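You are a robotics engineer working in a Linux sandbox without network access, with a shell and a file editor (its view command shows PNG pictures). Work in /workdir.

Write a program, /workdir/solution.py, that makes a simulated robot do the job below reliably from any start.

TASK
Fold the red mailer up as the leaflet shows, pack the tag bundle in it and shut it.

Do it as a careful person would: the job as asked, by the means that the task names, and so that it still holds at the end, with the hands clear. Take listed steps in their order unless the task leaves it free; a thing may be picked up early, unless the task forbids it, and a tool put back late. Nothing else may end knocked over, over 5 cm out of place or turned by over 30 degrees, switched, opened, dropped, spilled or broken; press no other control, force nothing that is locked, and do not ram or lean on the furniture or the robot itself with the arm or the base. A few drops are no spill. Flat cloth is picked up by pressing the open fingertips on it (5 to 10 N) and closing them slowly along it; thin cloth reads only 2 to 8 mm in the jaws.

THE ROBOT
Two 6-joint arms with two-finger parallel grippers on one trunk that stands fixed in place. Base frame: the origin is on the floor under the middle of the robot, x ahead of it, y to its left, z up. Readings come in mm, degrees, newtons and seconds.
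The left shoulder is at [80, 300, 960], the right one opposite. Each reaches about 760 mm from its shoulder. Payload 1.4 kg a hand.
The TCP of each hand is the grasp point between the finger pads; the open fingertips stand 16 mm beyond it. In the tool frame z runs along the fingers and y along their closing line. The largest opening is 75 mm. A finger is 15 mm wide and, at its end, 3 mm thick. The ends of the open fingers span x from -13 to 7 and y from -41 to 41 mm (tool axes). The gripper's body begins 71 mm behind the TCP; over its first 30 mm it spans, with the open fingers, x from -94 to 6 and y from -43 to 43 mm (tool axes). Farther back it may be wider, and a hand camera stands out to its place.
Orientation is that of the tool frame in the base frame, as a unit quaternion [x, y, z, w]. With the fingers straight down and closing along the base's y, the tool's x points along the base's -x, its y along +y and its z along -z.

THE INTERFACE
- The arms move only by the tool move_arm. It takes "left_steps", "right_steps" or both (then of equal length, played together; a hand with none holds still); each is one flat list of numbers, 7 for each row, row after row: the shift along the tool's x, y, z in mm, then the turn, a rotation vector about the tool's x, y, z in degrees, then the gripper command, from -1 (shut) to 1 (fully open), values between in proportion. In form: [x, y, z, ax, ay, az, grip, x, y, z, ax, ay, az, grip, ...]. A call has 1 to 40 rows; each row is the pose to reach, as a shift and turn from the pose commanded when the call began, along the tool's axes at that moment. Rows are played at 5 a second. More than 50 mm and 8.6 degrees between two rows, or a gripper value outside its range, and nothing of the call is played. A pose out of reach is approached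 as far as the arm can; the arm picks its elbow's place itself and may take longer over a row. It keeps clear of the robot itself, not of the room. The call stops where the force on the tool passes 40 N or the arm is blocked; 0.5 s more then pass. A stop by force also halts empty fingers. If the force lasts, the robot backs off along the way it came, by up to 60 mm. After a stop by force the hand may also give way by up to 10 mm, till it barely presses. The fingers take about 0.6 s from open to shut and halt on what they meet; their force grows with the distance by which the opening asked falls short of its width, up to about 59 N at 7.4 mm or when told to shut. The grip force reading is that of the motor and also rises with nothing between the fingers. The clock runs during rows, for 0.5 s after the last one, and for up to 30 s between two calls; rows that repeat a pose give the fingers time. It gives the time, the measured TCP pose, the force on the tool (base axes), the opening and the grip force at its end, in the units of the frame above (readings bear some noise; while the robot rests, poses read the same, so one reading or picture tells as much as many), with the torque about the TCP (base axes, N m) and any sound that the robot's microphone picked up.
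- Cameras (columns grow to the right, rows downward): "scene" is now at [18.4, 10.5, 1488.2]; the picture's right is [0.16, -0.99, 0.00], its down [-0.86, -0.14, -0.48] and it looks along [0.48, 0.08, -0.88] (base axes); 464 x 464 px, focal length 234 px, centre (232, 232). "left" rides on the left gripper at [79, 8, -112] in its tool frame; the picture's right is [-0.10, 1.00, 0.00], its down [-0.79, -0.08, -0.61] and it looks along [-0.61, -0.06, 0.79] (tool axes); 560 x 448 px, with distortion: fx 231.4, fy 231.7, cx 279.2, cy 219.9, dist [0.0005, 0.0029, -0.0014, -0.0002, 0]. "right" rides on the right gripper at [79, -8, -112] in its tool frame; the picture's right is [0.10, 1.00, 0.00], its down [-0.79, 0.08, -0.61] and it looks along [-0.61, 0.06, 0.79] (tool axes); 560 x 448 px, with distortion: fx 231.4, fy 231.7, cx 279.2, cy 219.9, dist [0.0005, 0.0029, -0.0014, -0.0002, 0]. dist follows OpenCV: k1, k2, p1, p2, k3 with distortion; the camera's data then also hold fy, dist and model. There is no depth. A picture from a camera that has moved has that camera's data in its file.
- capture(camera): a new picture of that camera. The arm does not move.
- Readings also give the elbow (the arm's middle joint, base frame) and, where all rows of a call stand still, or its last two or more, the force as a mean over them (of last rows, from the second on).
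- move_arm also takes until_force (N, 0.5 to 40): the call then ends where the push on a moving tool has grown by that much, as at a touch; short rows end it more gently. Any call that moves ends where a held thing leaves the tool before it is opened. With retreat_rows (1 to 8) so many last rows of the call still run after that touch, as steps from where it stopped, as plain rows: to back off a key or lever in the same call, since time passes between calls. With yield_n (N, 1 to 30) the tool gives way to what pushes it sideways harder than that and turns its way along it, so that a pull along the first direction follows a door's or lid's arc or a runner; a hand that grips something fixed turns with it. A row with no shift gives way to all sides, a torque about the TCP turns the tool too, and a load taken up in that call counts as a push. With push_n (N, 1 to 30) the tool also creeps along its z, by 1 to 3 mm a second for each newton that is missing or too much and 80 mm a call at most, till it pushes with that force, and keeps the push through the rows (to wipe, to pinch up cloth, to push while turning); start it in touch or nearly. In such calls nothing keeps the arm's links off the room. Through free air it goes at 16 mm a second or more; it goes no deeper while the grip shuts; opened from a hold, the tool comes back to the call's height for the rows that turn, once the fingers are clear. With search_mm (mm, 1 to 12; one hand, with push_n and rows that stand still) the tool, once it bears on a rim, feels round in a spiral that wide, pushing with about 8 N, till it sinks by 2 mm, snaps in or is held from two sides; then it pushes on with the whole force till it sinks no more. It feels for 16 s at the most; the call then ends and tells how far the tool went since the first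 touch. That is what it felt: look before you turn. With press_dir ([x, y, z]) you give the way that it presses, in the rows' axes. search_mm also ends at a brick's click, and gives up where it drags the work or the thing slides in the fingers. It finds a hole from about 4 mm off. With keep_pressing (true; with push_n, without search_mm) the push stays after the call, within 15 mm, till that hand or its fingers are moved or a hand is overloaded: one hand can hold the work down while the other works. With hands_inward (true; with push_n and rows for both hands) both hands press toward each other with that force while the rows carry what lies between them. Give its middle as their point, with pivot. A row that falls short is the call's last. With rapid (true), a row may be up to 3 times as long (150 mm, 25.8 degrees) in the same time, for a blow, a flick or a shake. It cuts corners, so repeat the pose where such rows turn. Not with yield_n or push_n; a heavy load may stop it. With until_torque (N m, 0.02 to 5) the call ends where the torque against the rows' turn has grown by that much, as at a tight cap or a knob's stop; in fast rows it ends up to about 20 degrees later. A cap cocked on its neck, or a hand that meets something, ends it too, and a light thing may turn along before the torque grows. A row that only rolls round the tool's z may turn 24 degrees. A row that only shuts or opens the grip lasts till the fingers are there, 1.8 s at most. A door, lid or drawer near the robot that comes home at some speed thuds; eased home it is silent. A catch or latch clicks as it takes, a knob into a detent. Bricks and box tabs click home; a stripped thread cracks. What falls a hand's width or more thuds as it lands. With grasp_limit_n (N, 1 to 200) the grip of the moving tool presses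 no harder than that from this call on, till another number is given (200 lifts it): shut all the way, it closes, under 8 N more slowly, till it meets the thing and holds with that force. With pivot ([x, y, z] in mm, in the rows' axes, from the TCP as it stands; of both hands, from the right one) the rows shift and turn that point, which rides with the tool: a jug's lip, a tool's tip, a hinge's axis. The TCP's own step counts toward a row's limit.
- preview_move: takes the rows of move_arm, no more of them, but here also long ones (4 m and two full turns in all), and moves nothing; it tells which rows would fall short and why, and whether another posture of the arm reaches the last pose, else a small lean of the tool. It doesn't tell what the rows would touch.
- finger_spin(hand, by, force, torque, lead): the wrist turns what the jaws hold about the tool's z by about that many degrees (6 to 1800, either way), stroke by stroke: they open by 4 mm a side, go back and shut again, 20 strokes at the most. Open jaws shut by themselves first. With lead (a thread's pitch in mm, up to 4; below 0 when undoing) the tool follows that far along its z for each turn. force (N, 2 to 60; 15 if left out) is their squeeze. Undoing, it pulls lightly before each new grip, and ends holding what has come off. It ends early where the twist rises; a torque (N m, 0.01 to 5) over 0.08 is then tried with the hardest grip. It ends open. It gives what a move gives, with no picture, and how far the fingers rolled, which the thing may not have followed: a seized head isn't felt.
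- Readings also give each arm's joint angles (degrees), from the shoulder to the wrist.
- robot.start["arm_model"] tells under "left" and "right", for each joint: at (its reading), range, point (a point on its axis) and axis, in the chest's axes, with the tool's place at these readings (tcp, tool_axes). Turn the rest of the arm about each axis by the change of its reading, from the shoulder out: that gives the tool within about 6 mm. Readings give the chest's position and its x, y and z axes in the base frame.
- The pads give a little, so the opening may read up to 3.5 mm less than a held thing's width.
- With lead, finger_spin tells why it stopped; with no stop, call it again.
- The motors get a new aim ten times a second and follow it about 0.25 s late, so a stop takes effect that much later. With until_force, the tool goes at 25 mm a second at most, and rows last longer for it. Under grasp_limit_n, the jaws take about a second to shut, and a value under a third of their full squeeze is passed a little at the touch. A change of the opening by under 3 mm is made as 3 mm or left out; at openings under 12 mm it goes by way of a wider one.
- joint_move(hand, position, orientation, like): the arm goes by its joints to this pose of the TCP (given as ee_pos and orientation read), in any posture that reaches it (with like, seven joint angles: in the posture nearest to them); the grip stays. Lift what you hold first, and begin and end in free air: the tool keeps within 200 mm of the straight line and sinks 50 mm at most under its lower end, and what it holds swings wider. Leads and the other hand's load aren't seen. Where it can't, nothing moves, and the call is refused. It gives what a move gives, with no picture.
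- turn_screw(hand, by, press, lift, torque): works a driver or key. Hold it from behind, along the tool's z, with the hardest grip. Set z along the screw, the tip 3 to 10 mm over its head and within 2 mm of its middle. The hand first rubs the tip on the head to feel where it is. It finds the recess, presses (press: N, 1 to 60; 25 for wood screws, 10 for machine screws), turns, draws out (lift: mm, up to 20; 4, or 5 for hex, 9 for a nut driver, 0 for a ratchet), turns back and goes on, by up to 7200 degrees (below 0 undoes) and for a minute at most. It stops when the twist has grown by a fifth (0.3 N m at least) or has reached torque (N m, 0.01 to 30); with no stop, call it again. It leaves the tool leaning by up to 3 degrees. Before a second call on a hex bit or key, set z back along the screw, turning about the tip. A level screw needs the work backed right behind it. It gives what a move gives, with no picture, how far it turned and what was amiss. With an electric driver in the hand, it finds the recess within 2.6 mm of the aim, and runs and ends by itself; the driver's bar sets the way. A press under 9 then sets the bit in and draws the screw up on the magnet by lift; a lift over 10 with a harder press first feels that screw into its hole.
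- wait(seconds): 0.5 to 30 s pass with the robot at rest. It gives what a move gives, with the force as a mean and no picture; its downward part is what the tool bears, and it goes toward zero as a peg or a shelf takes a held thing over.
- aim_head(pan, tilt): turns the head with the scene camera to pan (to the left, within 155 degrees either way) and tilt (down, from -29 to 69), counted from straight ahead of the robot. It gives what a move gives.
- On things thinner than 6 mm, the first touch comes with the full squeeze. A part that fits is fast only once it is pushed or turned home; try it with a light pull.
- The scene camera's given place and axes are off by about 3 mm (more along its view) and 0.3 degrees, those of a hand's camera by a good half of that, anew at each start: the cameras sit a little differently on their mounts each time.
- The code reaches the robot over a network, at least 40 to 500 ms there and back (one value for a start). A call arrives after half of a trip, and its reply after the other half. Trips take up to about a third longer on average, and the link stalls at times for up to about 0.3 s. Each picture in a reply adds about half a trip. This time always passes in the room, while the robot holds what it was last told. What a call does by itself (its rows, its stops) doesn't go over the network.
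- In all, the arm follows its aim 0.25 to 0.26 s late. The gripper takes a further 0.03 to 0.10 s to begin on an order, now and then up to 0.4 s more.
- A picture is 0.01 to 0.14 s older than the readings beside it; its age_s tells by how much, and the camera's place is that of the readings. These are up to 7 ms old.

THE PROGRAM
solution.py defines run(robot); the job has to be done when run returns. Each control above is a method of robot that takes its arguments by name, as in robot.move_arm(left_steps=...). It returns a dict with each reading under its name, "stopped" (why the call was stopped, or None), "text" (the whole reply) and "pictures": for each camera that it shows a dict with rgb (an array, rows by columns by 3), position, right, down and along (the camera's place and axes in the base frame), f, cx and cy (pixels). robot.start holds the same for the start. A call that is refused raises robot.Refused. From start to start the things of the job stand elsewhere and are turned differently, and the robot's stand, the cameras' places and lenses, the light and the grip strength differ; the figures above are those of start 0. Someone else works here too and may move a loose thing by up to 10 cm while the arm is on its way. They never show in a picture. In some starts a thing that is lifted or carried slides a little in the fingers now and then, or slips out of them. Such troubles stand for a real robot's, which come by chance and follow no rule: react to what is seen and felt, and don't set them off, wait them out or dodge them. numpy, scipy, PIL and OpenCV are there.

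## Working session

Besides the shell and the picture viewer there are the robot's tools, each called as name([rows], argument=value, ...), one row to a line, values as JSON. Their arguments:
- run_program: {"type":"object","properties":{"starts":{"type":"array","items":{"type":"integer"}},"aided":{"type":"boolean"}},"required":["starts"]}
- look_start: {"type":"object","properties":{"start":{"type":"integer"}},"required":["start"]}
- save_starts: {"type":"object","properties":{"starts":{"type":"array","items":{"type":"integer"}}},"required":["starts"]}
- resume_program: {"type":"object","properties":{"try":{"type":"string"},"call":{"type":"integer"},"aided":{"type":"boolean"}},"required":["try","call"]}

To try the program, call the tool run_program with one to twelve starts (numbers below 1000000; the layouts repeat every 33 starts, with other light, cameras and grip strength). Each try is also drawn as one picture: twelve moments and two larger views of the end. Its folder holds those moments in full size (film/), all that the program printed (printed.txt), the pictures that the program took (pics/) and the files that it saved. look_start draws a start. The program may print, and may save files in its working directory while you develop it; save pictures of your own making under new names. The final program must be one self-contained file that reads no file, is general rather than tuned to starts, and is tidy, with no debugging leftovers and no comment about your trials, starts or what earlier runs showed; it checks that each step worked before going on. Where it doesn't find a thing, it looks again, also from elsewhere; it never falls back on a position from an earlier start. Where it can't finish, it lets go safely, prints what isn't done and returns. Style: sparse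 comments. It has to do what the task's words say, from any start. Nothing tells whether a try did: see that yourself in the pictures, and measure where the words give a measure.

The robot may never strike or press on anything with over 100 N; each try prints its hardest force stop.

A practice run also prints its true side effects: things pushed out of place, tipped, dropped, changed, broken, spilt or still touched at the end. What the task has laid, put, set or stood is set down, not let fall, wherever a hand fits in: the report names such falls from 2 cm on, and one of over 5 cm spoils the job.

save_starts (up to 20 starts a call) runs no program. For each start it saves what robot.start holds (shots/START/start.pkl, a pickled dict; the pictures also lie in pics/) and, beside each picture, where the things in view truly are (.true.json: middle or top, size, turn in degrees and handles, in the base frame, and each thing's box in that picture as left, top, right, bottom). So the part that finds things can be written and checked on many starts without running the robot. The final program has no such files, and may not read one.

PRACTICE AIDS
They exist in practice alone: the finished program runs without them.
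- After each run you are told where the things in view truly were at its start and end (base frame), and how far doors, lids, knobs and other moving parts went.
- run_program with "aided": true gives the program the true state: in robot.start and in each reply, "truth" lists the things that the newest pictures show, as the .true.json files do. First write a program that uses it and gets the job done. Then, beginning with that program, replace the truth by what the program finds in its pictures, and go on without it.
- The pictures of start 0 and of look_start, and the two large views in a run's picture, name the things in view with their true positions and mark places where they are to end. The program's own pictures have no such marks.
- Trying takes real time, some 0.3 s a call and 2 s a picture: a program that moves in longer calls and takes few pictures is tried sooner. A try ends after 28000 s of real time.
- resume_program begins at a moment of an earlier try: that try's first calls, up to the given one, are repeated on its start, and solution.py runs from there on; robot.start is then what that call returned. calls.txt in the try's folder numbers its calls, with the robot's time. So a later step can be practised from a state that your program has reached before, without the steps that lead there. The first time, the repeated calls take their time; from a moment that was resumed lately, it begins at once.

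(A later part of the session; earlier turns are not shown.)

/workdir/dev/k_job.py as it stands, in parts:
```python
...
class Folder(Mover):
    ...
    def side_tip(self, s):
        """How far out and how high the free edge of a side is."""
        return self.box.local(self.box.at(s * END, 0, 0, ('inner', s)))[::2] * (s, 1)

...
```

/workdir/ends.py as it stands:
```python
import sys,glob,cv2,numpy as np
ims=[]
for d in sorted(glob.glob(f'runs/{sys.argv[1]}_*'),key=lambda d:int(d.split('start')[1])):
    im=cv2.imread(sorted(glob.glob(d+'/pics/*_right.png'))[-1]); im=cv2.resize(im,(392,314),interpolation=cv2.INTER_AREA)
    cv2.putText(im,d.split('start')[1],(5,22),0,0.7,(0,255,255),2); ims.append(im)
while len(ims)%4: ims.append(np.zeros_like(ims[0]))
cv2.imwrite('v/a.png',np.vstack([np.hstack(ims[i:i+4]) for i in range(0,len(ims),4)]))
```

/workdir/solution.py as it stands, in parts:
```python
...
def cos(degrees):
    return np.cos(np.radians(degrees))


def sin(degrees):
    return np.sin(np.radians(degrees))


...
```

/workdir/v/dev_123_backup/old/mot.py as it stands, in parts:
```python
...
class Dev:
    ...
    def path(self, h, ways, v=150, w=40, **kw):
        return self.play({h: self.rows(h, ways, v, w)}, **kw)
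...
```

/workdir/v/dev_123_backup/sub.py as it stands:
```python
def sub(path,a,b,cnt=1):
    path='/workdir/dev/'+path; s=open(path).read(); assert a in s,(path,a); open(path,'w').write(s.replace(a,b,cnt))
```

```bash
cd /workdir && cp v/final_140.py solution.py; cat runs/143_start2841/out.txt | grep -v "alongs\|slant\|centre_box\|raise_walls s\|steady\|lift_side\|attempt:" | sed -e 's/ e\[[^]]*\]//' -e 's/ lid=[^ ]*//' | cut -c1-160 | head -70
```

```text
== 5 right side wall call 208 t=424 cpu=1
   INJECT 1
   ! 233 ['stopped in row 6 (right hand): the held thing left the tool; the commanded pose is now the measured one']
Trouble: the arm stopped: stopped in row 6 (right hand): the held thing left the tool; the commanded pose is now the measured one
 240 attempt s [404. 100. -96.] 0.95/377 front=69? back=68? Lfe=92 Lbe=88 Ro=14? Rt=63? Ri=108? Rfe=90? Rbe=90?
 257 unroll_side slr [405. 102. -96.] 0.91/491 front=87 back=90 Lfe=92 Lbe=89 Ro=9 Rt=14 Ri=12 Rfe=77/73 Rbe=81/74
       peek 260 [405. 102. -96.] front=88 back=90 Lfe=95 Lbe=89 Ro=19 Rt=108 Ri=34 Rfe=92 Rbe=93
260        r at[70.8 -9.4 52. ] err[ 1.9 -3.4 -3.8] push[-1.5  0.7 -2.1] F[-3.3  1.3 -2.3] w20.0
       peek 263 [405. 102. -96.] front=85 back=86 Lfe=96 Lbe=90 Ro=14 Rt=114 Ri=31 Rfe=92 Rbe=93
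263        r at[58.1 -6.9 20.3] err[-2.4 -0.9 -0.7] push[-0.4  0.8 -1. ] F[-5.8  2.2 -1.1] w32.2
 288 side slr [404. 102. -96.] 0.91/455 front=79 back=83 Lfe=92/98 Lbe=89 Ro=21 Rt=85/75 Ri=9/18 Rfe=92 Rbe=91
 292 side sl [403. 103. -96.] 0.93/548 front=70 back=68 Lfe=91 Lbe=90 Ro=23 Rt=67? Ri=24? Rfe=91 Rbe=90
 309 unroll_side slr [403. 103. -96.] 0.90/500 front=90 back=90 Lfe=91 Lbe=89 Ro=10 Rt=15 Ri=12 Rfe=93 Rbe=91?
       peek 312 [404. 102. -96.] front=90 back=90 Lfe=94 Lbe=88 Ro=87 Rt=68 Ri=21 Rfe=91 Rbe=89
312        r at[71.7 -8.5 53.6] err[ 2.8 -2.5 -2.3] push[-8.4  2.7 -7.2] F[-2.2  2.9 -4.2] w20.2
       peek 315 [404. 102. -96.] front=86 back=84 Lfe=96 Lbe=89 Ro=90 Rt=97 Ri=52 Rfe=91 Rbe=89
315        r at[57.2 -6.9 19.9] err[-3.3 -0.9 -1.1] push[ 1.3  0.5 -2.8] F[-6.8  3.  -2.4] w32.3
   ! 318 ['heard: click']
 324 attempt s [403. 103. -96.] 0.97/340 Lfe=91 Lbe=89
== 6 left side wall call 324 t=645 cpu=8
   INJECT -1
 362 side slr [412.  75. -90.] 0.87/412 Lo=20 Lt=69/77 Li=12/2 Lfe=88/78 Lbe=90/85 Ri=90/83
 369 unroll_side slr [411.  76. -90.] 0.88/466 Lo=12 Lt=17 Li=3/-1 Lfe=90/78 Lbe=94/85 Ri=90/83
       peek 372 [412.  74. -91.] Lo=90 Lt=72 Li=3 Lfe=89 Lbe=89
372        l at[-70.1  -8.9  53.9] err[-1.2 -2.9 -2. ] push[ 4.3  1.9 -4.1] F[ 1.5 -0.7 -1.7] w20.2
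       peek 374 [412.  74. -91.] Lo=90 Lt=104 Li=43 Lfe=90 Lbe=90
374        l at[-56.9  -6.1  20.6] err[ 3.6 -0.1 -0.5] push[-1.4  0.6 -3.6] F[ 3.1  3.6 -3.1] w32.2
   ! 377 ['heard: click']
 383 attempt s [411.  75. -91.] 0.98/338
left: []
== end call 383 t=764 cpu=12
```

```bash
cd /workdir && python3 final.py && cp solution.py v/final_144.py && diff v/final_140.py solution.py; python3 -m py_compile solution.py && grep -c "#D\|peek" solution.py
```

```text
unused local lift_side a
2155 lines; longest 142 ; over 140: 1
1460c1460
<         self.lid_depth, self.slant = LID_DEPTH, SLANTS[0]
---
>         self.lid_depth, self.slant, self.rolled = LID_DEPTH, SLANTS[0], set()
1781a1782,1804
>     def side_tip(self, s):
>         """How far out and how high the free edge of a side is."""
>         return self.box.local(self.box.at(s * END, 0, 0, ('inner', s)))[::2] * (s, 1)
> 
>     def side_hooked(self, s):
>         """Whether the inner wall is down behind the ears."""
>         return self.box.angles['outer', s] >= 75 or all(self.side_tip(s) < (76, 35))
> 
>     def unroll_side(self, s):
>         """Strokes a side flat that has curled up outside the ears."""
>         hand, R = WORKER[s], self.side_lean(s, 0)
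>         for _ in range(2):
>             outer, top, inner = (self.box.angles[name] for name in side_angles(s, 0, 0, 0))
>             if self.side_hooked(s) or (outer < 28 and top + inner < 48):
>                 return
>             stops = [(min(self.side_tip(s)[0], 100) - 16, 38), (88, 38)] + [(130 + 31 * cos(a), 2 + 31 * sin(a)) for a in range(130, -1, -13)]
>             aims = [Aim(self.box.at(s * u, 0, z), R, tip=lowest_tip(R)) for u, z in stops]
>             self.travel(hand, aims[0].shifted(UP * 50))
>             self.go(hand, *aims, *[aims[-1].but(push=-UP * 7)] * 3, speed=50)
>             self.pause(4)
>             self.go(hand, aims[-1], aims[-1].shifted(self.box.way(s * 40, 0, 45)), speed=70)
>             self.confirm({}, *(side_angles(s, *angles) for angles in ((8, 8, 8), (20, 20, 20), (0, 0, 0))))
> 
1784c1807
<             if self.box.at(s * END, 0, 0, ('inner', s))[2] > TABLE + 11 or self.box.angles['outer', s] > 30:
---
>             if self.side_tip(s)[1] > 11 or self.box.angles['outer', s] > 30:
1792,1797c1815,1818
<         if self.box.angles['outer', s] < 75:
<             under = push(0, 25, 50, share=0)
<             self.travel(hand, under.shifted(way(s * 45, 0, 25)))
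<             self.go(hand, under.shifted(way(s * 30, 0)), under, push(10, 42, 50, share=0.5), push(35, 50, 45), push(50, 54, 35),
<                     push(65, 60, 22, 25), push(80, 66, 10, 45), push(90, 75, 0, 56, 30), speed=45)
<         else:
---
>         rising = [push(0, 25, 50, share=0), push(10, 42, 50, share=0.5), push(35, 50, 45), push(50, 54, 35),
>                   push(65, 60, 22, 25), push(80, 66, 10, 45), push(90, 75, 0, 56, 30)]
>         turning = [push(*x, 32) for x in ((88, 105, -5, 56), (88, 130, -12, 54), (90, 152, -20, 42))]
>         if self.side_hooked(s):
1798a1820,1828
>         else:
>             if s in self.rolled:
>                 # creases that have been folded give way sooner: push close to them, with the other finger behind the outer wall
>                 rising = [push(4, 25, 50, SHUT, 10, 0), *(push(outer, 25 + outer / 4, 50, SHUT, 6, 0.6) for outer in (18, 40, 62, 82)),
>                           *[push(85, 48, 50, 20, 6, 0.6)] * 3, push(90, 70, 50, 19, 10, 0.6)]
>                 turning = [push(90, *x, 0.6) for x in ((90, 30, 24, 16), (110, 10, 28, 22), (130, -8, 31, 28), (152, -20, 32, 32))]
>             self.travel(hand, rising[0].shifted(way(s * 45, 0, 25)))
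>             self.go(hand, rising[0].shifted(way(s * 30, 0)), *rising, speed=45)
>         self.rolled.add(s)
1804c1834
<         self.go(hand, *[push(*x, 32) for x in ((88, 105, -5, 56), (88, 130, -12, 54), (90, 152, -20, 42))], speed=45)
---
>         self.go(hand, *turning, speed=45)
1858d1887
<         self.lift_side(s)
1864a1894,1895
>             self.unroll_side(s)
>             self.lift_side(s)
0
```

```bash
cd /workdir && python3 - <<'EOF'
import sys; sys.path.insert(0,'/workdir/dev')
from sub import sub
sub('k_job.py', '''            stops = [(min(self.side_tip(s)[0], 100) - 16, 38), (88, 38)] + [(130 + 31 * cos(a), 2 + 31 * sin(a)) for a in range(130, -1, -13)]
''', '''            arc = [(130 + 31 * cos(a), 2 + 31 * sin(a)) for a in range(130, -1, -13)]
            stops = [(min(self.side_tip(s)[0], 100) - 16, 38), (88, 38), *arc]
''')
EOF
python3 final.py && cp solution.py v/final_144.py && python3 -m py_compile solution.py && tail -4 solution.py && rm -rf v/dev_144_backup && mkdir v/dev_144_backup && cp dev/[a-m]_*.py v/dev_144_backup/
```

```text
unused local lift_side a
2156 lines; longest 139 ; over 140: 0

def run(robot):
    left = Job(robot).work()
    print('Not done: ' + ', '.join(left) if left else 'The mailer is packed and shut.')
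```

run_program(starts=[3632,3671,3706,3741,3777,3814,3849,3886,3925,3933])

```text
start 3632: the program ran to its end; ended at 817 s after 433 calls; force stops 0; side effects: none; picture: runs/144_start3632/film.png
truly, at the start (base frame, mm): red mailer middle [465.0, 103.0, 741.0], turned 27.0 degrees; tag bundle middle [714.0, -44.0, 751.0], turned 168.0 degrees; red mailer inside top [463.0, 106.0, 742.0], turned 27.0 degrees; red mailer left lid wing middle [322.0, 186.0, 741.0], turned to 0.0 degrees (shut 90.0, open 0.0); red mailer lid middle [402.0, 226.0, 741.0], turned to -0.0 degrees (shut 90.0, open 0.0); red mailer tuck flap middle [373.0, 284.0, 741.0], turned to -0.0 degrees (shut 90.0, open 0.0); red mailer left back ear middle [347.0, 119.0, 741.0], turned to 0.0 degrees (shut 90.0, open 0.0); red mailer back wall middle [433.0, 165.0, 741.0], turned to -0.0 degrees (shut 90.0, open 0.0); red mailer left front ear middle [409.0, -2.0, 741.0], turned to -0.0 degrees (shut 90.0, open 0.0); red mailer left inner wall middle [327.0, 32.0, 741.0], turned to -0.0 degrees (shut 90.0, open 0.0); red mailer left wall top middle [349.0, 44.0, 741.0], turned to -0.0 degrees (shut 90.0, open 0.0); red mailer right lid wing middle [481.0, 268.0, 741.0], turned to 0.0 degrees (shut 90.0, open 0.0); red mailer left outer wall middle [372.0, 55.0, 741.0], turned to -0.0 degrees (shut 90.0, open 0.0); red mailer right back ear middle [521.0, 208.0, 741.0], turned to 0.0 degrees (shut 90.0, open 0.0); red mailer front wall middle [497.0, 41.0, 741.0], turned to 0.0 degrees (shut 90.0, open 0.0); red mailer right outer wall middle [558.0, 150.0, 741.0], turned to -0.0 degrees (shut 90.0, open 0.0)
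truly, at the end (base frame, mm): red mailer inside top [399.0, 97.0, 742.0], turned -85.0 degrees; red mailer left wall top middle [389.0, 175.0, 788.0], turned to 94.7 degrees (shut 90.0, open 0.0); red mailer left outer wall middle [388.0, 177.0, 765.0], turned to 89.4 degrees (shut 90.0, open 0.0); red mailer left inner wall middle [389.0, 172.0, 765.0], turned to 84.4 degrees (shut 90.0, open 0.0); red mailer left lid wing middle [388.0, 168.0, 769.0], turned to 91.6 degrees (shut 90.0, open 0.0)
truly, parts that move: red mailer left lid wing turns from 90 (shut) to 0 (open) degrees: 0 at the start, 0 to 159.5 on the way, 91.6 at the end; red mailer lid turns from 90 (shut) to 0 (open) degrees: -0 at the start, -44.2 to 91 on the way, 91 at the end; red mailer tuck flap turns from 90 (shut) to 0 (open) degrees: -0 at the start, -0 to 127.8 on the way, 88.4 at the end; red mailer left back ear turns from 90 (shut) to 0 (open) degrees: 0 at the start, -3.5 to 103.2 on the way, 89.4 at the end; red mailer back wall turns from 90 (shut) to 0 (open) degrees: -0 at the start, -0 to 139.9 on the way, 91.6 at the end; red mailer left front ear turns from 90 (shut) to 0 (open) degrees: -0 at the start, -1.3 to 98.7 on the way, 89.4 at the end; red mailer left inner wall turns from 90 (shut) to 0 (open) degrees: -0 at the start, -0 to 104.7 on the way, 84.4 at the end; red mailer left wall top turns from 90 (shut) to 0 (open) degrees: -0 at the start, -0 to 102.9 on the way, 94.7 at the end
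The mailer is packed and shut.

start 3671: the program ran to its end; ended at 699 s after 397 calls; force stops 0; side effects: none; picture: runs/144_start3671/film.png
truly, at the start (base frame, mm): red mailer middle [459.0, 138.0, 741.0], turned -127.0 degrees; tag bundle middle [562.0, -96.0, 751.0], turned 175.0 degrees; red mailer inside top [462.0, 135.0, 742.0], turned -127.0 degrees; red mailer front wall middle [404.0, 179.0, 741.0], turned to 0.0 degrees (shut 90.0, open 0.0); red mailer right front ear middle [346.0, 101.0, 741.0], turned to -0.0 degrees (shut 90.0, open 0.0); red mailer left front ear middle [464.0, 256.0, 741.0], turned to -0.0 degrees (shut 90.0, open 0.0); red mailer right outer wall middle [396.0, 54.0, 741.0], turned to -0.0 degrees (shut 90.0, open 0.0); red mailer right wall top middle [380.0, 34.0, 741.0], turned to -0.0 degrees (shut 90.0, open 0.0); red mailer left outer wall middle [522.0, 221.0, 741.0], turned to -0.0 degrees (shut 90.0, open 0.0); red mailer right inner wall middle [365.0, 14.0, 741.0], turned to 0.0 degrees (shut 90.0, open 0.0); red mailer left wall top middle [538.0, 241.0, 741.0], turned to -0.0 degrees (shut 90.0, open 0.0); red mailer back wall middle [514.0, 95.0, 741.0], turned to -0.0 degrees (shut 90.0, open 0.0); red mailer left inner wall middle [553.0, 261.0, 741.0], turned to 0.0 degrees (shut 90.0, open 0.0); red mailer right back ear middle [454.0, 19.0, 741.0], turned to 0.0 degrees (shut 90.0, open 0.0); red mailer left back ear middle [572.0, 174.0, 741.0], turned to 0.0 degrees (shut 90.0, open 0.0); red mailer lid middle [569.0, 54.0, 741.0], turned to -0.0 degrees (shut 90.0, open 0.0)
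truly, at the end (base frame, mm): red mailer inside top [402.0, 77.0, 742.0], turned -88.0 degrees; red mailer left wall top middle [395.0, 155.0, 788.0], turned to 92.8 degrees (shut 90.0, open 0.0); red mailer left outer wall middle [395.0, 157.0, 765.0], turned to 89.4 degrees (shut 90.0, open 0.0); red mailer left lid wing middle [394.0, 149.0, 769.0], turned to 88.7 degrees (shut 90.0, open 0.0)
truly, parts that move: red mailer front wall turns from 90 (shut) to 0 (open) degrees: 0 at the start, 0 to 90.5 on the way, 89.2 at the end; red mailer right front ear turns from 90 (shut) to 0 (open) degrees: -0 at the start, -1.2 to 93.2 on the way, 90.1 at the end; red mailer left front ear turns from 90 (shut) to 0 (open) degrees: -0 at the start, -1.2 to 92.9 on the way, 89.4 at the end; red mailer right outer wall turns from 90 (shut) to 0 (open) degrees: -0 at the start, -4.1 to 90.6 on the way, 89.4 at the end; red mailer right wall top turns from 90 (shut) to 0 (open) degrees: -0 at the start, -0 to 100.7 on the way, 92.6 at the end; red mailer left outer wall turns from 90 (shut) to 0 (open) degrees: -0 at the start, -0.8 to 90.5 on the way, 89.4 at the end; red mailer right inner wall turns from 90 (shut) to 0 (open) degrees: 0 at the start, 0 to 111 on the way, 86.5 at the end; red mailer left wall top turns from 90 (shut) to 0 (open) degrees: -0 at the start, -0 to 102.7 on the way, 92.8 at the end
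The mailer is packed and shut.

start 3706: the program ran to its end; ended at 998 s after 491 calls; force stops 0; side effects: none; picture: runs/144_start3706/film.png
truly, at the start (base frame, mm): red mailer middle [424.0, 51.0, 741.0], turned -104.0 degrees; tag bundle middle [559.0, -182.0, 751.0], turned 149.0 degrees; red mailer inside top [427.0, 50.0, 742.0], turned -104.0 degrees; red mailer left front ear middle [381.0, 163.0, 741.0], turned to -0.0 degrees (shut 90.0, open 0.0); red mailer front wall middle [356.0, 68.0, 741.0], turned to 0.0 degrees (shut 90.0, open 0.0); red mailer left outer wall middle [449.0, 153.0, 741.0], turned to -0.0 degrees (shut 90.0, open 0.0); red mailer left wall top middle [455.0, 178.0, 741.0], turned to -0.0 degrees (shut 90.0, open 0.0); red mailer left inner wall middle [461.0, 202.0, 741.0], turned to 0.0 degrees (shut 90.0, open 0.0); red mailer right front ear middle [334.0, -27.0, 741.0], turned to -0.0 degrees (shut 90.0, open 0.0); red mailer left back ear middle [513.0, 130.0, 741.0], turned to 0.0 degrees (shut 90.0, open 0.0); red mailer right outer wall middle [398.0, -50.0, 741.0], turned to -0.0 degrees (shut 90.0, open 0.0); red mailer back wall middle [491.0, 35.0, 741.0], turned to -0.0 degrees (shut 90.0, open 0.0); red mailer right wall top middle [392.0, -75.0, 741.0], turned to -0.0 degrees (shut 90.0, open 0.0); red mailer right inner wall middle [386.0, -99.0, 741.0], turned to 0.0 degrees (shut 90.0, open 0.0); red mailer right back ear middle [466.0, -60.0, 741.0], turned to 0.0 degrees (shut 90.0, open 0.0); red mailer left lid wing middle [580.0, 104.0, 741.0], turned to 0.0 degrees (shut 90.0, open 0.0)
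truly, at the end (base frame, mm): red mailer inside top [413.0, 76.0, 742.0], turned -89.0 degrees; red mailer left wall top middle [407.0, 154.0, 788.0], turned to 92.6 degrees (shut 90.0, open 0.0); red mailer left outer wall middle [407.0, 156.0, 765.0], turned to 89.4 degrees (shut 90.0, open 0.0); red mailer left inner wall middle [407.0, 151.0, 765.0], turned to 86.6 degrees (shut 90.0, open 0.0); red mailer left lid wing middle [407.0, 148.0, 769.0], turned to 91.0 degrees (shut 90.0, open 0.0)
truly, parts that move: red mailer left front ear turns from 90 (shut) to 0 (open) degrees: -0 at the start, -1.3 to 94.6 on the way, 89.4 at the end; red mailer front wall turns from 90 (shut) to 0 (open) degrees: 0 at the start, 0 to 91.6 on the way, 89.2 at the end; red mailer left outer wall turns from 90 (shut) to 0 (open) degrees: -0 at the start, -0.2 to 90.6 on the way, 89.4 at the end; red mailer left wall top turns from 90 (shut) to 0 (open) degrees: -0 at the start, -0 to 103.3 on the way, 92.6 at the end; red mailer left inner wall turns from 90 (shut) to 0 (open) degrees: 0 at the start, 0 to 111.5 on the way, 86.6 at the end; red mailer right front ear turns from 90 (shut) to 0 (open) degrees: -0 at the start, -1.3 to 90.1 on the way, 89.8 at the end; red mailer left back ear turns from 90 (shut) to 0 (open) degrees: 0 at the start, -4.5 to 90.7 on the way, 89.4 at the end; red mailer right outer wall turns from 90 (shut) to 0 (open) degrees: -0 at the start, -2.9 to 90.5 on the way, 89.4 at the end
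The mailer is packed and shut.

start 3741: the program ran to its end; ended at 765 s after 402 calls; force stops 0; side effects: none; picture: runs/144_start3741/film.png
truly, at the start (base frame, mm): red mailer middle [384.0, 73.0, 741.0], turned -112.0 degrees; tag bundle middle [504.0, -100.0, 753.0], turned 5.0 degrees; red mailer inside top [387.0, 71.0, 742.0], turned -112.0 degrees; red mailer left front ear middle [358.0, 189.0, 741.0], turned to 0.0 degrees (shut 90.0, open 0.0); red mailer front wall middle [320.0, 98.0, 741.0], turned to 0.0 degrees (shut 90.0, open 0.0); red mailer left outer wall middle [423.0, 169.0, 741.0], turned to -0.0 degrees (shut 90.0, open 0.0); red mailer left wall top middle [432.0, 193.0, 741.0], turned to -0.0 degrees (shut 90.0, open 0.0); red mailer right front ear middle [284.0, 7.0, 741.0], turned to -0.0 degrees (shut 90.0, open 0.0); red mailer left inner wall middle [442.0, 217.0, 741.0], turned to 0.0 degrees (shut 90.0, open 0.0); red mailer left back ear middle [483.0, 138.0, 741.0], turned to 0.0 degrees (shut 90.0, open 0.0); red mailer back wall middle [448.0, 47.0, 741.0], turned to -0.0 degrees (shut 90.0, open 0.0); red mailer right outer wall middle [345.0, -24.0, 741.0], turned to -0.0 degrees (shut 90.0, open 0.0); red mailer right wall top middle [335.0, -48.0, 741.0], turned to -0.0 degrees (shut 90.0, open 0.0); red mailer right inner wall middle [326.0, -72.0, 741.0], turned to -0.0 degrees (shut 90.0, open 0.0); red mailer right back ear middle [410.0, -43.0, 741.0], turned to -0.0 degrees (shut 90.0, open 0.0); red mailer left lid wing middle [546.0, 103.0, 741.0], turned to 0.0 degrees (shut 90.0, open 0.0)
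truly, at the end (base frame, mm): red mailer inside top [401.0, 79.0, 742.0], turned -87.0 degrees; red mailer left wall top middle [394.0, 158.0, 788.0], turned to 93.4 degrees (shut 90.0, open 0.0); red mailer left outer wall middle [394.0, 160.0, 765.0], turned to 89.4 degrees (shut 90.0, open 0.0); red mailer left inner wall middle [394.0, 155.0, 765.0], turned to 85.7 degrees (shut 90.0, open 0.0); red mailer left lid wing middle [393.0, 152.0, 769.0], turned to 89.0 degrees (shut 90.0, open 0.0)
truly, parts that move: red mailer left front ear turns from 90 (shut) to 0 (open) degrees: 0 at the start, -1.3 to 167.4 on the way, 89.4 at the end; red mailer front wall turns from 90 (shut) to 0 (open) degrees: 0 at the start, 0 to 90.3 on the way, 89 at the end; red mailer left outer wall turns from 90 (shut) to 0 (open) degrees: -0 at the start, -0.1 to 90.6 on the way, 89.4 at the end; red mailer left wall top turns from 90 (shut) to 0 (open) degrees: -0 at the start, -0 to 102.2 on the way, 93.4 at the end; red mailer right front ear turns from 90 (shut) to 0 (open) degrees: -0 at the start, -1.3 to 90.2 on the way, 90.1 at the end; red mailer left inner wall turns from 90 (shut) to 0 (open) degrees: 0 at the start, 0 to 109.6 on the way, 85.7 at the end; red mailer left back ear turns from 90 (shut) to 0 (open) degrees: 0 at the start, -3.2 to 92.2 on the way, 89.4 at the end; red mailer back wall turns from 90 (shut) to 0 (open) degrees: -0 at the start, -0 to 139.7 on the way, 91.5 at the end
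The mailer is packed and shut.

start 3777: the program ran to its end; ended at 715 s after 389 calls; force stops 0; side effects: none; picture: runs/144_start3777/film.png
truly, at the start (base frame, mm): red mailer middle [483.0, 110.0, 741.0], turned 21.0 degrees; tag bundle middle [452.0, -50.0, 751.0], turned -160.0 degrees; red mailer inside top [481.0, 114.0, 742.0], turned 21.0 degrees; red mailer left lid wing middle [350.0, 210.0, 741.0], turned to 0.0 degrees (shut 90.0, open 0.0); red mailer left back ear middle [367.0, 139.0, 741.0], turned to 0.0 degrees (shut 90.0, open 0.0); red mailer lid middle [434.0, 240.0, 741.0], turned to -0.0 degrees (shut 90.0, open 0.0); red mailer back wall middle [458.0, 176.0, 741.0], turned to -0.0 degrees (shut 90.0, open 0.0); red mailer tuck flap middle [412.0, 301.0, 741.0], turned to -0.0 degrees (shut 90.0, open 0.0); red mailer left outer wall middle [385.0, 74.0, 741.0], turned to -0.0 degrees (shut 90.0, open 0.0); red mailer left wall top middle [361.0, 65.0, 741.0], turned to -0.0 degrees (shut 90.0, open 0.0); red mailer left inner wall middle [337.0, 56.0, 741.0], turned to -0.0 degrees (shut 90.0, open 0.0); red mailer right lid wing middle [518.0, 272.0, 741.0], turned to 0.0 degrees (shut 90.0, open 0.0); red mailer left front ear middle [415.0, 13.0, 741.0], turned to -0.0 degrees (shut 90.0, open 0.0); red mailer right back ear middle [551.0, 208.0, 741.0], turned to 0.0 degrees (shut 90.0, open 0.0); red mailer front wall middle [507.0, 46.0, 741.0], turned to 0.0 degrees (shut 90.0, open 0.0); red mailer right outer wall middle [581.0, 147.0, 741.0], turned to -0.0 degrees (shut 90.0, open 0.0)
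truly, at the end (base frame, mm): red mailer inside top [410.0, 77.0, 742.0], turned -88.0 degrees; red mailer left wall top middle [403.0, 155.0, 788.0], turned to 92.7 degrees (shut 90.0, open 0.0); red mailer left outer wall middle [403.0, 158.0, 765.0], turned to 89.4 degrees (shut 90.0, open 0.0); red mailer left inner wall middle [403.0, 152.0, 765.0], turned to 86.4 degrees (shut 90.0, open 0.0); red mailer left lid wing middle [403.0, 148.0, 769.0], turned to 92.0 degrees (shut 90.0, open 0.0)
truly, parts that move: red mailer left lid wing turns from 90 (shut) to 0 (open) degrees: 0 at the start, 0 to 160.4 on the way, 92 at the end; red mailer left back ear turns from 90 (shut) to 0 (open) degrees: 0 at the start, -3.9 to 99.6 on the way, 89.4 at the end; red mailer lid turns from 90 (shut) to 0 (open) degrees: -0 at the start, -45.1 to 91.3 on the way, 91.3 at the end; red mailer back wall turns from 90 (shut) to 0 (open) degrees: -0 at the start, -0 to 140.1 on the way, 91.3 at the end; red mailer tuck flap turns from 90 (shut) to 0 (open) degrees: -0 at the start, -0 to 130.3 on the way, 88.2 at the end; red mailer left outer wall turns from 90 (shut) to 0 (open) degrees: -0 at the start, -0.1 to 90.6 on the way, 89.4 at the end; red mailer left wall top turns from 90 (shut) to 0 (open) degrees: -0 at the start, -0 to 103.1 on the way, 92.7 at the end; red mailer left inner wall turns from 90 (shut) to 0 (open) degrees: -0 at the start, -0 to 111.6 on the way, 86.4 at the end
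Trouble: the tag bundle isn't in the fingers
The mailer is packed and shut.

start 3814: the program ran to its end; ended at 787 s after 419 calls; force stops 0; side effects: none; picture: runs/144_start3814/film.png
truly, at the start (base frame, mm): red mailer middle [458.0, 193.0, 741.0], turned -116.0 degrees; tag bundle middle [717.0, -10.0, 751.0], turned 155.0 degrees; red mailer inside top [462.0, 192.0, 742.0], turned -116.0 degrees; red mailer left front ear middle [439.0, 311.0, 741.0], turned to -0.0 degrees (shut 90.0, open 0.0); red mailer front wall middle [396.0, 223.0, 741.0], turned to 0.0 degrees (shut 90.0, open 0.0); red mailer left outer wall middle [503.0, 287.0, 741.0], turned to -0.0 degrees (shut 90.0, open 0.0); red mailer left wall top middle [514.0, 311.0, 741.0], turned to -0.0 degrees (shut 90.0, open 0.0); red mailer left inner wall middle [525.0, 333.0, 741.0], turned to 0.0 degrees (shut 90.0, open 0.0); red mailer right front ear middle [355.0, 134.0, 741.0], turned to -0.0 degrees (shut 90.0, open 0.0); red mailer left back ear middle [561.0, 252.0, 741.0], turned to 0.0 degrees (shut 90.0, open 0.0); red mailer back wall middle [521.0, 163.0, 741.0], turned to -0.0 degrees (shut 90.0, open 0.0); red mailer right outer wall middle [413.0, 99.0, 741.0], turned to -0.0 degrees (shut 90.0, open 0.0); red mailer right wall top middle [402.0, 76.0, 741.0], turned to -0.0 degrees (shut 90.0, open 0.0); red mailer right back ear middle [477.0, 76.0, 741.0], turned to 0.0 degrees (shut 90.0, open 0.0); red mailer right inner wall middle [391.0, 53.0, 741.0], turned to 0.0 degrees (shut 90.0, open 0.0); red mailer left lid wing middle [622.0, 214.0, 741.0], turned to 0.0 degrees (shut 90.0, open 0.0)
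truly, at the end (base frame, mm): red mailer inside top [416.0, 98.0, 742.0], turned -84.0 degrees; red mailer left wall top middle [404.0, 175.0, 788.0], turned to 92.6 degrees (shut 90.0, open 0.0); red mailer left outer wall middle [403.0, 178.0, 765.0], turned to 89.4 degrees (shut 90.0, open 0.0); red mailer left inner wall middle [404.0, 173.0, 765.0], turned to 86.5 degrees (shut 90.0, open 0.0); red mailer left lid wing middle [403.0, 169.0, 769.0], turned to 90.7 degrees (shut 90.0, open 0.0)
truly, parts that move: red mailer left front ear turns from 90 (shut) to 0 (open) degrees: -0 at the start, -1.2 to 96.7 on the way, 89.4 at the end; red mailer front wall turns from 90 (shut) to 0 (open) degrees: 0 at the start, 0 to 90.4 on the way, 89.1 at the end; red mailer left outer wall turns from 90 (shut) to 0 (open) degrees: -0 at the start, -0.1 to 90.6 on the way, 89.4 at the end; red mailer left wall top turns from 90 (shut) to 0 (open) degrees: -0 at the start, -0 to 102.7 on the way, 92.6 at the end; red mailer left inner wall turns from 90 (shut) to 0 (open) degrees: 0 at the start, 0 to 111.8 on the way, 86.5 at the end; red mailer right front ear turns from 90 (shut) to 0 (open) degrees: -0 at the start, -1.2 to 90.1 on the way, 89.6 at the end; red mailer left back ear turns from 90 (shut) to 0 (open) degrees: 0 at the start, -3.3 to 91.2 on the way, 89.4 at the end; red mailer back wall turns from 90 (shut) to 0 (open) degrees: -0 at the start, -0 to 139.9 on the way, 91.4 at the end
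The mailer is packed and shut.

start 3849: the program ran to its end; ended at 915 s after 409 calls; force stops 0; side effects: none; picture: runs/144_start3849/film.png
truly, at the start (base frame, mm): red mailer middle [466.0, 245.0, 741.0], turned -125.0 degrees; tag bundle middle [604.0, -105.0, 751.0], turned -56.0 degrees; red mailer inside top [469.0, 243.0, 742.0], turned -125.0 degrees; red mailer front wall middle [409.0, 284.0, 741.0], turned to 0.0 degrees (shut 90.0, open 0.0); red mailer left front ear middle [465.0, 364.0, 741.0], turned to -0.0 degrees (shut 90.0, open 0.0); red mailer right front ear middle [354.0, 203.0, 741.0], turned to -0.0 degrees (shut 90.0, open 0.0); red mailer left outer wall middle [525.0, 331.0, 741.0], turned to -0.0 degrees (shut 90.0, open 0.0); red mailer left wall top middle [539.0, 352.0, 741.0], turned to -0.0 degrees (shut 90.0, open 0.0); red mailer left inner wall middle [554.0, 373.0, 741.0], turned to 0.0 degrees (shut 90.0, open 0.0); red mailer right outer wall middle [406.0, 159.0, 741.0], turned to -0.0 degrees (shut 90.0, open 0.0); red mailer back wall middle [523.0, 205.0, 741.0], turned to -0.0 degrees (shut 90.0, open 0.0); red mailer right wall top middle [392.0, 138.0, 741.0], turned to -0.0 degrees (shut 90.0, open 0.0); red mailer left back ear middle [577.0, 287.0, 741.0], turned to 0.0 degrees (shut 90.0, open 0.0); red mailer right inner wall middle [377.0, 117.0, 741.0], turned to 0.0 degrees (shut 90.0, open 0.0); red mailer right back ear middle [466.0, 126.0, 741.0], turned to 0.0 degrees (shut 90.0, open 0.0); red mailer lid middle [579.0, 167.0, 741.0], turned to -0.0 degrees (shut 90.0, open 0.0)
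truly, at the end (base frame, mm): red mailer inside top [407.0, 76.0, 742.0], turned -89.0 degrees; red mailer left wall top middle [401.0, 154.0, 788.0], turned to 92.9 degrees (shut 90.0, open 0.0); red mailer left outer wall middle [401.0, 156.0, 765.0], turned to 89.4 degrees (shut 90.0, open 0.0); red mailer left inner wall middle [401.0, 151.0, 765.0], turned to 86.2 degrees (shut 90.0, open 0.0); red mailer left lid wing middle [400.0, 147.0, 769.0], turned to 92.6 degrees (shut 90.0, open 0.0)
truly, parts that move: red mailer front wall turns from 90 (shut) to 0 (open) degrees: 0 at the start, 0 to 89.5 on the way, 89.2 at the end; red mailer left front ear turns from 90 (shut) to 0 (open) degrees: -0 at the start, -1.1 to 91.9 on the way, 89.4 at the end; red mailer right front ear turns from 90 (shut) to 0 (open) degrees: -0 at the start, -1.1 to 90.4 on the way, 90.1 at the end; red mailer left outer wall turns from 90 (shut) to 0 (open) degrees: -0 at the start, -0.1 to 90.5 on the way, 89.4 at the end; red mailer left wall top turns from 90 (shut) to 0 (open) degrees: -0 at the start, -0 to 103.5 on the way, 92.9 at the end; red mailer left inner wall turns from 90 (shut) to 0 (open) degrees: 0 at the start, 0 to 109.5 on the way, 86.2 at the end; red mailer right outer wall turns from 90 (shut) to 0 (open) degrees: -0 at the start, -2.5 to 90.5 on the way, 89.4 at the end; red mailer back wall turns from 90 (shut) to 0 (open) degrees: -0 at the start, -0 to 138.8 on the way, 91.2 at the end
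The mailer is packed and shut.

start 3886: the program ran to its end; ended at 717 s after 401 calls; force stops 0; side effects: none; picture: runs/144_start3886/film.png
truly, at the start (base frame, mm): red mailer middle [528.0, 80.0, 741.0], turned 56.0 degrees; tag bundle middle [631.0, -77.0, 751.0], turned -162.0 degrees; red mailer inside top [524.0, 82.0, 742.0], turned 56.0 degrees; red mailer left inner wall middle [440.0, -49.0, 741.0], turned to 0.0 degrees (shut 90.0, open 0.0); red mailer left wall top middle [454.0, -28.0, 741.0], turned to -0.0 degrees (shut 90.0, open 0.0); red mailer left back ear middle [417.0, 37.0, 741.0], turned to 0.0 degrees (shut 90.0, open 0.0); red mailer left outer wall middle [469.0, -7.0, 741.0], turned to -0.0 degrees (shut 90.0, open 0.0); red mailer tuck flap middle [360.0, 194.0, 741.0], turned to -0.0 degrees (shut 90.0, open 0.0); red mailer left lid wing middle [362.0, 84.0, 741.0], turned to 0.0 degrees (shut 90.0, open 0.0); red mailer lid middle [413.0, 157.0, 741.0], turned to -0.0 degrees (shut 90.0, open 0.0); red mailer left front ear middle [529.0, -39.0, 741.0], turned to -0.0 degrees (shut 90.0, open 0.0); red mailer right lid wing middle [463.0, 232.0, 741.0], turned to 0.0 degrees (shut 90.0, open 0.0); red mailer back wall middle [470.0, 119.0, 741.0], turned to -0.0 degrees (shut 90.0, open 0.0); red mailer right back ear middle [526.0, 199.0, 741.0], turned to 0.0 degrees (shut 90.0, open 0.0); red mailer front wall middle [585.0, 41.0, 741.0], turned to 0.0 degrees (shut 90.0, open 0.0); red mailer right outer wall middle [586.0, 166.0, 741.0], turned to -0.0 degrees (shut 90.0, open 0.0)
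truly, at the end (base frame, mm): red mailer inside top [411.0, 74.0, 742.0], turned -88.0 degrees; red mailer left wall top middle [404.0, 153.0, 788.0], turned to 92.2 degrees (shut 90.0, open 0.0); red mailer left outer wall middle [404.0, 155.0, 765.0], turned to 89.4 degrees (shut 90.0, open 0.0); red mailer left inner wall middle [404.0, 150.0, 765.0], turned to 86.9 degrees (shut 90.0, open 0.0); red mailer left lid wing middle [403.0, 147.0, 769.0], turned to 88.8 degrees (shut 90.0, open 0.0)
truly, parts that move: red mailer left inner wall turns from 90 (shut) to 0 (open) degrees: 0 at the start, 0 to 113.3 on the way, 86.9 at the end; red mailer left wall top turns from 90 (shut) to 0 (open) degrees: -0 at the start, -0 to 101.3 on the way, 92.2 at the end; red mailer left back ear turns from 90 (shut) to 0 (open) degrees: 0 at the start, -2.3 to 94 on the way, 89.4 at the end; red mailer left outer wall turns from 90 (shut) to 0 (open) degrees: -0 at the start, -0 to 90.6 on the way, 89.4 at the end; red mailer tuck flap turns from 90 (shut) to 0 (open) degrees: -0 at the start, -0 to 127.5 on the way, 88 at the end; red mailer left lid wing turns from 90 (shut) to 0 (open) degrees: 0 at the start, 0 to 156.9 on the way, 88.8 at the end; red mailer lid turns from 90 (shut) to 0 (open) degrees: -0 at the start, -43.5 to 91.4 on the way, 91.4 at the end; red mailer left front ear turns from 90 (shut) to 0 (open) degrees: -0 at the start, -1.1 to 96.8 on the way, 89.4 at the end
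The mailer is packed and shut.

start 3925: the program ran to its end; ended at 706 s after 387 calls; force stops 0; side effects: none; picture: runs/144_start3925/film.png
truly, at the start (base frame, mm): red mailer middle [425.0, 91.0, 741.0], turned -78.0 degrees; tag bundle middle [543.0, -61.0, 751.0], turned 91.0 degrees; red mailer inside top [429.0, 92.0, 742.0], turned -78.0 degrees; red mailer left front ear middle [339.0, 173.0, 741.0], turned to -0.0 degrees (shut 90.0, open 0.0); red mailer front wall middle [358.0, 77.0, 741.0], turned to 0.0 degrees (shut 90.0, open 0.0); red mailer right front ear middle [379.0, -19.0, 741.0], turned to -0.0 degrees (shut 90.0, open 0.0); red mailer left outer wall middle [403.0, 193.0, 741.0], turned to -0.0 degrees (shut 90.0, open 0.0); red mailer left wall top middle [398.0, 218.0, 741.0], turned to -0.0 degrees (shut 90.0, open 0.0); red mailer left inner wall middle [393.0, 243.0, 741.0], turned to 0.0 degrees (shut 90.0, open 0.0); red mailer right inner wall middle [458.0, -61.0, 741.0], turned to 0.0 degrees (shut 90.0, open 0.0); red mailer right wall top middle [452.0, -36.0, 741.0], turned to -0.0 degrees (shut 90.0, open 0.0); red mailer right outer wall middle [447.0, -11.0, 741.0], turned to -0.0 degrees (shut 90.0, open 0.0); red mailer left back ear middle [471.0, 201.0, 741.0], turned to 0.0 degrees (shut 90.0, open 0.0); red mailer back wall middle [493.0, 106.0, 741.0], turned to -0.0 degrees (shut 90.0, open 0.0); red mailer right back ear middle [512.0, 9.0, 741.0], turned to 0.0 degrees (shut 90.0, open 0.0); red mailer left lid wing middle [543.0, 207.0, 741.0], turned to 0.0 degrees (shut 90.0, open 0.0)
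truly, at the end (base frame, mm): red mailer inside top [402.0, 77.0, 742.0], turned -87.0 degrees; red mailer left wall top middle [394.0, 156.0, 788.0], turned to 93.1 degrees (shut 90.0, open 0.0); red mailer left outer wall middle [394.0, 158.0, 765.0], turned to 89.4 degrees (shut 90.0, open 0.0); red mailer left inner wall middle [394.0, 153.0, 765.0], turned to 86.0 degrees (shut 90.0, open 0.0); red mailer left lid wing middle [394.0, 149.0, 769.0], turned to 91.5 degrees (shut 90.0, open 0.0)
truly, parts that move: red mailer left front ear turns from 90 (shut) to 0 (open) degrees: -0 at the start, -1.3 to 90.2 on the way, 89.4 at the end; red mailer front wall turns from 90 (shut) to 0 (open) degrees: 0 at the start, 0 to 89.5 on the way, 89.2 at the end; red mailer right front ear turns from 90 (shut) to 0 (open) degrees: -0 at the start, -1.3 to 90.2 on the way, 90 at the end; red mailer left outer wall turns from 90 (shut) to 0 (open) degrees: -0 at the start, -0.1 to 90.5 on the way, 89.4 at the end; red mailer left wall top turns from 90 (shut) to 0 (open) degrees: -0 at the start, -0 to 103.2 on the way, 93.1 at the end; red mailer left inner wall turns from 90 (shut) to 0 (open) degrees: 0 at the start, 0 to 112 on the way, 86 at the end; red mailer right inner wall turns from 90 (shut) to 0 (open) degrees: 0 at the start, 0 to 105.3 on the way, 84.5 at the end; red mailer right wall top turns from 90 (shut) to 0 (open) degrees: -0 at the start, -0 to 103.5 on the way, 94.6 at the end
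The mailer is packed and shut.

start 3933: the program ran to its end; ended at 751 s after 402 calls; force stops 0; side effects: none; picture: runs/144_start3933/film.png
truly, at the start (base frame, mm): red mailer middle [513.0, 269.0, 741.0], turned 49.0 degrees; tag bundle middle [513.0, 0.0, 751.0], turned -33.0 degrees; red mailer inside top [510.0, 271.0, 742.0], turned 49.0 degrees; red mailer left lid wing middle [349.0, 294.0, 741.0], turned to 0.0 degrees (shut 90.0, open 0.0); red mailer left back ear middle [397.0, 240.0, 741.0], turned to 0.0 degrees (shut 90.0, open 0.0); red mailer lid middle [410.0, 360.0, 741.0], turned to -0.0 degrees (shut 90.0, open 0.0); red mailer left inner wall middle [410.0, 152.0, 741.0], turned to 0.0 degrees (shut 90.0, open 0.0); red mailer left wall top middle [427.0, 171.0, 741.0], turned to -0.0 degrees (shut 90.0, open 0.0); red mailer left outer wall middle [444.0, 191.0, 741.0], turned to -0.0 degrees (shut 90.0, open 0.0); red mailer tuck flap middle [361.0, 403.0, 741.0], turned to -0.0 degrees (shut 90.0, open 0.0); red mailer back wall middle [461.0, 315.0, 741.0], turned to -0.0 degrees (shut 90.0, open 0.0); red mailer left front ear middle [499.0, 151.0, 741.0], turned to -0.0 degrees (shut 90.0, open 0.0); red mailer right lid wing middle [468.0, 428.0, 741.0], turned to 0.0 degrees (shut 90.0, open 0.0); red mailer right back ear middle [527.0, 387.0, 741.0], turned to 0.0 degrees (shut 90.0, open 0.0); red mailer front wall middle [565.0, 223.0, 741.0], turned to 0.0 degrees (shut 90.0, open 0.0); red mailer right outer wall middle [582.0, 347.0, 741.0], turned to -0.0 degrees (shut 90.0, open 0.0)
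truly, at the end (base frame, mm): red mailer inside top [408.0, 77.0, 742.0], turned -84.0 degrees; red mailer left wall top middle [396.0, 155.0, 788.0], turned to 94.2 degrees (shut 90.0, open 0.0); red mailer left outer wall middle [396.0, 157.0, 765.0], turned to 89.4 degrees (shut 90.0, open 0.0); red mailer left lid wing middle [396.0, 149.0, 769.0], turned to 88.7 degrees (shut 90.0, open 0.0); red mailer left inner wall middle [396.0, 152.0, 765.0], turned to 84.9 degrees (shut 90.0, open 0.0)
truly, parts that move: red mailer left lid wing turns from 90 (shut) to 0 (open) degrees: 0 at the start, 0 to 156.5 on the way, 88.7 at the end; red mailer left back ear turns from 90 (shut) to 0 (open) degrees: 0 at the start, -1.4 to 104.3 on the way, 89.4 at the end; red mailer lid turns from 90 (shut) to 0 (open) degrees: -0 at the start, -43.4 to 91.1 on the way, 91.1 at the end; red mailer left inner wall turns from 90 (shut) to 0 (open) degrees: 0 at the start, 0 to 106.3 on the way, 84.9 at the end; red mailer left wall top turns from 90 (shut) to 0 (open) degrees: -0 at the start, -0 to 103.5 on the way, 94.2 at the end; red mailer left outer wall turns from 90 (shut) to 0 (open) degrees: -0 at the start, -0 to 90.5 on the way, 89.4 at the end; red mailer tuck flap turns from 90 (shut) to 0 (open) degrees: -0 at the start, -0 to 128.2 on the way, 88.4 at the end; red mailer back wall turns from 90 (shut) to 0 (open) degrees: -0 at the start, -0.1 to 138.4 on the way, 91.5 at the end
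The mailer is packed and shut.
```

```bash
cd /workdir && cmp solution.py v/final_144.py; python3 ends.py 144 && cp v/a.png v/ends144.png; python3 packed.py 144 && cp v/a.png v/packed144.png; ls -la v/ends144.png v/packed144.png; cat packed.py | head -30; cat runs/144_start3777/printed.txt; awk 'NR>290' runs/144_start3777/calls.txt | head -50 | tr '\n' ';' | cut -c1-1500
```

```text
-rw-r--r-- 1 agent agent 1660093 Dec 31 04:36 v/ends144.png
-rw-r--r-- 1 agent agent  926680 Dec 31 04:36 v/packed144.png
import sys,glob,cv2,json,numpy as np
ims=[]
for d in sorted(glob.glob(f'runs/{sys.argv[1]}_*'),key=lambda d:int(d.split('start')[1])):
    sc=sorted(glob.glob(d+'/pics/*_scene.png'),key=lambda f:int(f.split('/')[-1].split('_')[0]))
    col=[]
    for f in (sc[-8],sc[-1]):
        im=cv2.imread(f); last=cv2.imread(sc[-1]).astype(int); m=(last[...,2]>1.9*last[...,1]+10); m[:185]=0
        n,lab,st,c=cv2.connectedComponentsWithStats(m.astype(np.uint8)); x,y=c[1+st[1:,4].argmax()].astype(int)
        col.append(cv2.resize(im[y-48:y+32,x-40:x+40],(200,200),interpolation=cv2.INTER_CUBIC))
    im=np.vstack(col); cv2.putText(im,d.split('start')[1],(5,22),0,0.7,(0,255,255),2); ims.append(im)
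while len(ims)%6: ims.append(np.zeros_like(ims[0]))
cv2.imwrite('v/a.png',np.vstack([np.hstack(ims[i:i+6]) for i in range(0,len(ims),6)]))
Trouble: the tag bundle isn't in the fingers
The mailer is packed and shut.
291 507.8 s move_arm;292 510.3 s move_arm;293 512.9 s move_arm;294 518.4 s move_arm;295 518.4 s capture;296 518.6 s capture;297 522.2 s move_arm;298 522.3 s capture;299 522.4 s capture;300 524.9 s move_arm;301 524.9 s capture;302 525.0 s capture;303 529.8 s move_arm;304 534.3 s move_arm;305 539.4 s move_arm;306 546.0 s wait;307 548.6 s move_arm;308 549.7 s move_arm;309 552.3 s move_arm;310 552.4 s capture;311 552.4 s capture;312 552.5 s capture;313 554.4 s move_arm;314 555.5 s move_arm;315 558.8 s move_arm;316 563.4 s wait;317 565.9 s move_arm;318 566.0 s capture;319 566.1 s capture;320 566.2 s capture;321 568.7 s move_arm;322 571.7 s move_arm;323 576.1 s move_arm;324 576.1 s capture;325 579.9 s move_arm;326 580.0 s capture;327 580.0 s capture;328 582.6 s move_arm;329 582.6 s capture;330 582.7 s capture;331 587.5 s move_arm;332 592.1 s move_arm;333 597.3 s move_arm;334 603.8 s wait;335 606.2 s move_arm;336 607.4 s move_arm;337 609.9 s move_arm;338 610.0 s capture;339 610.1 s capture;340 610.2 s capture;
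```

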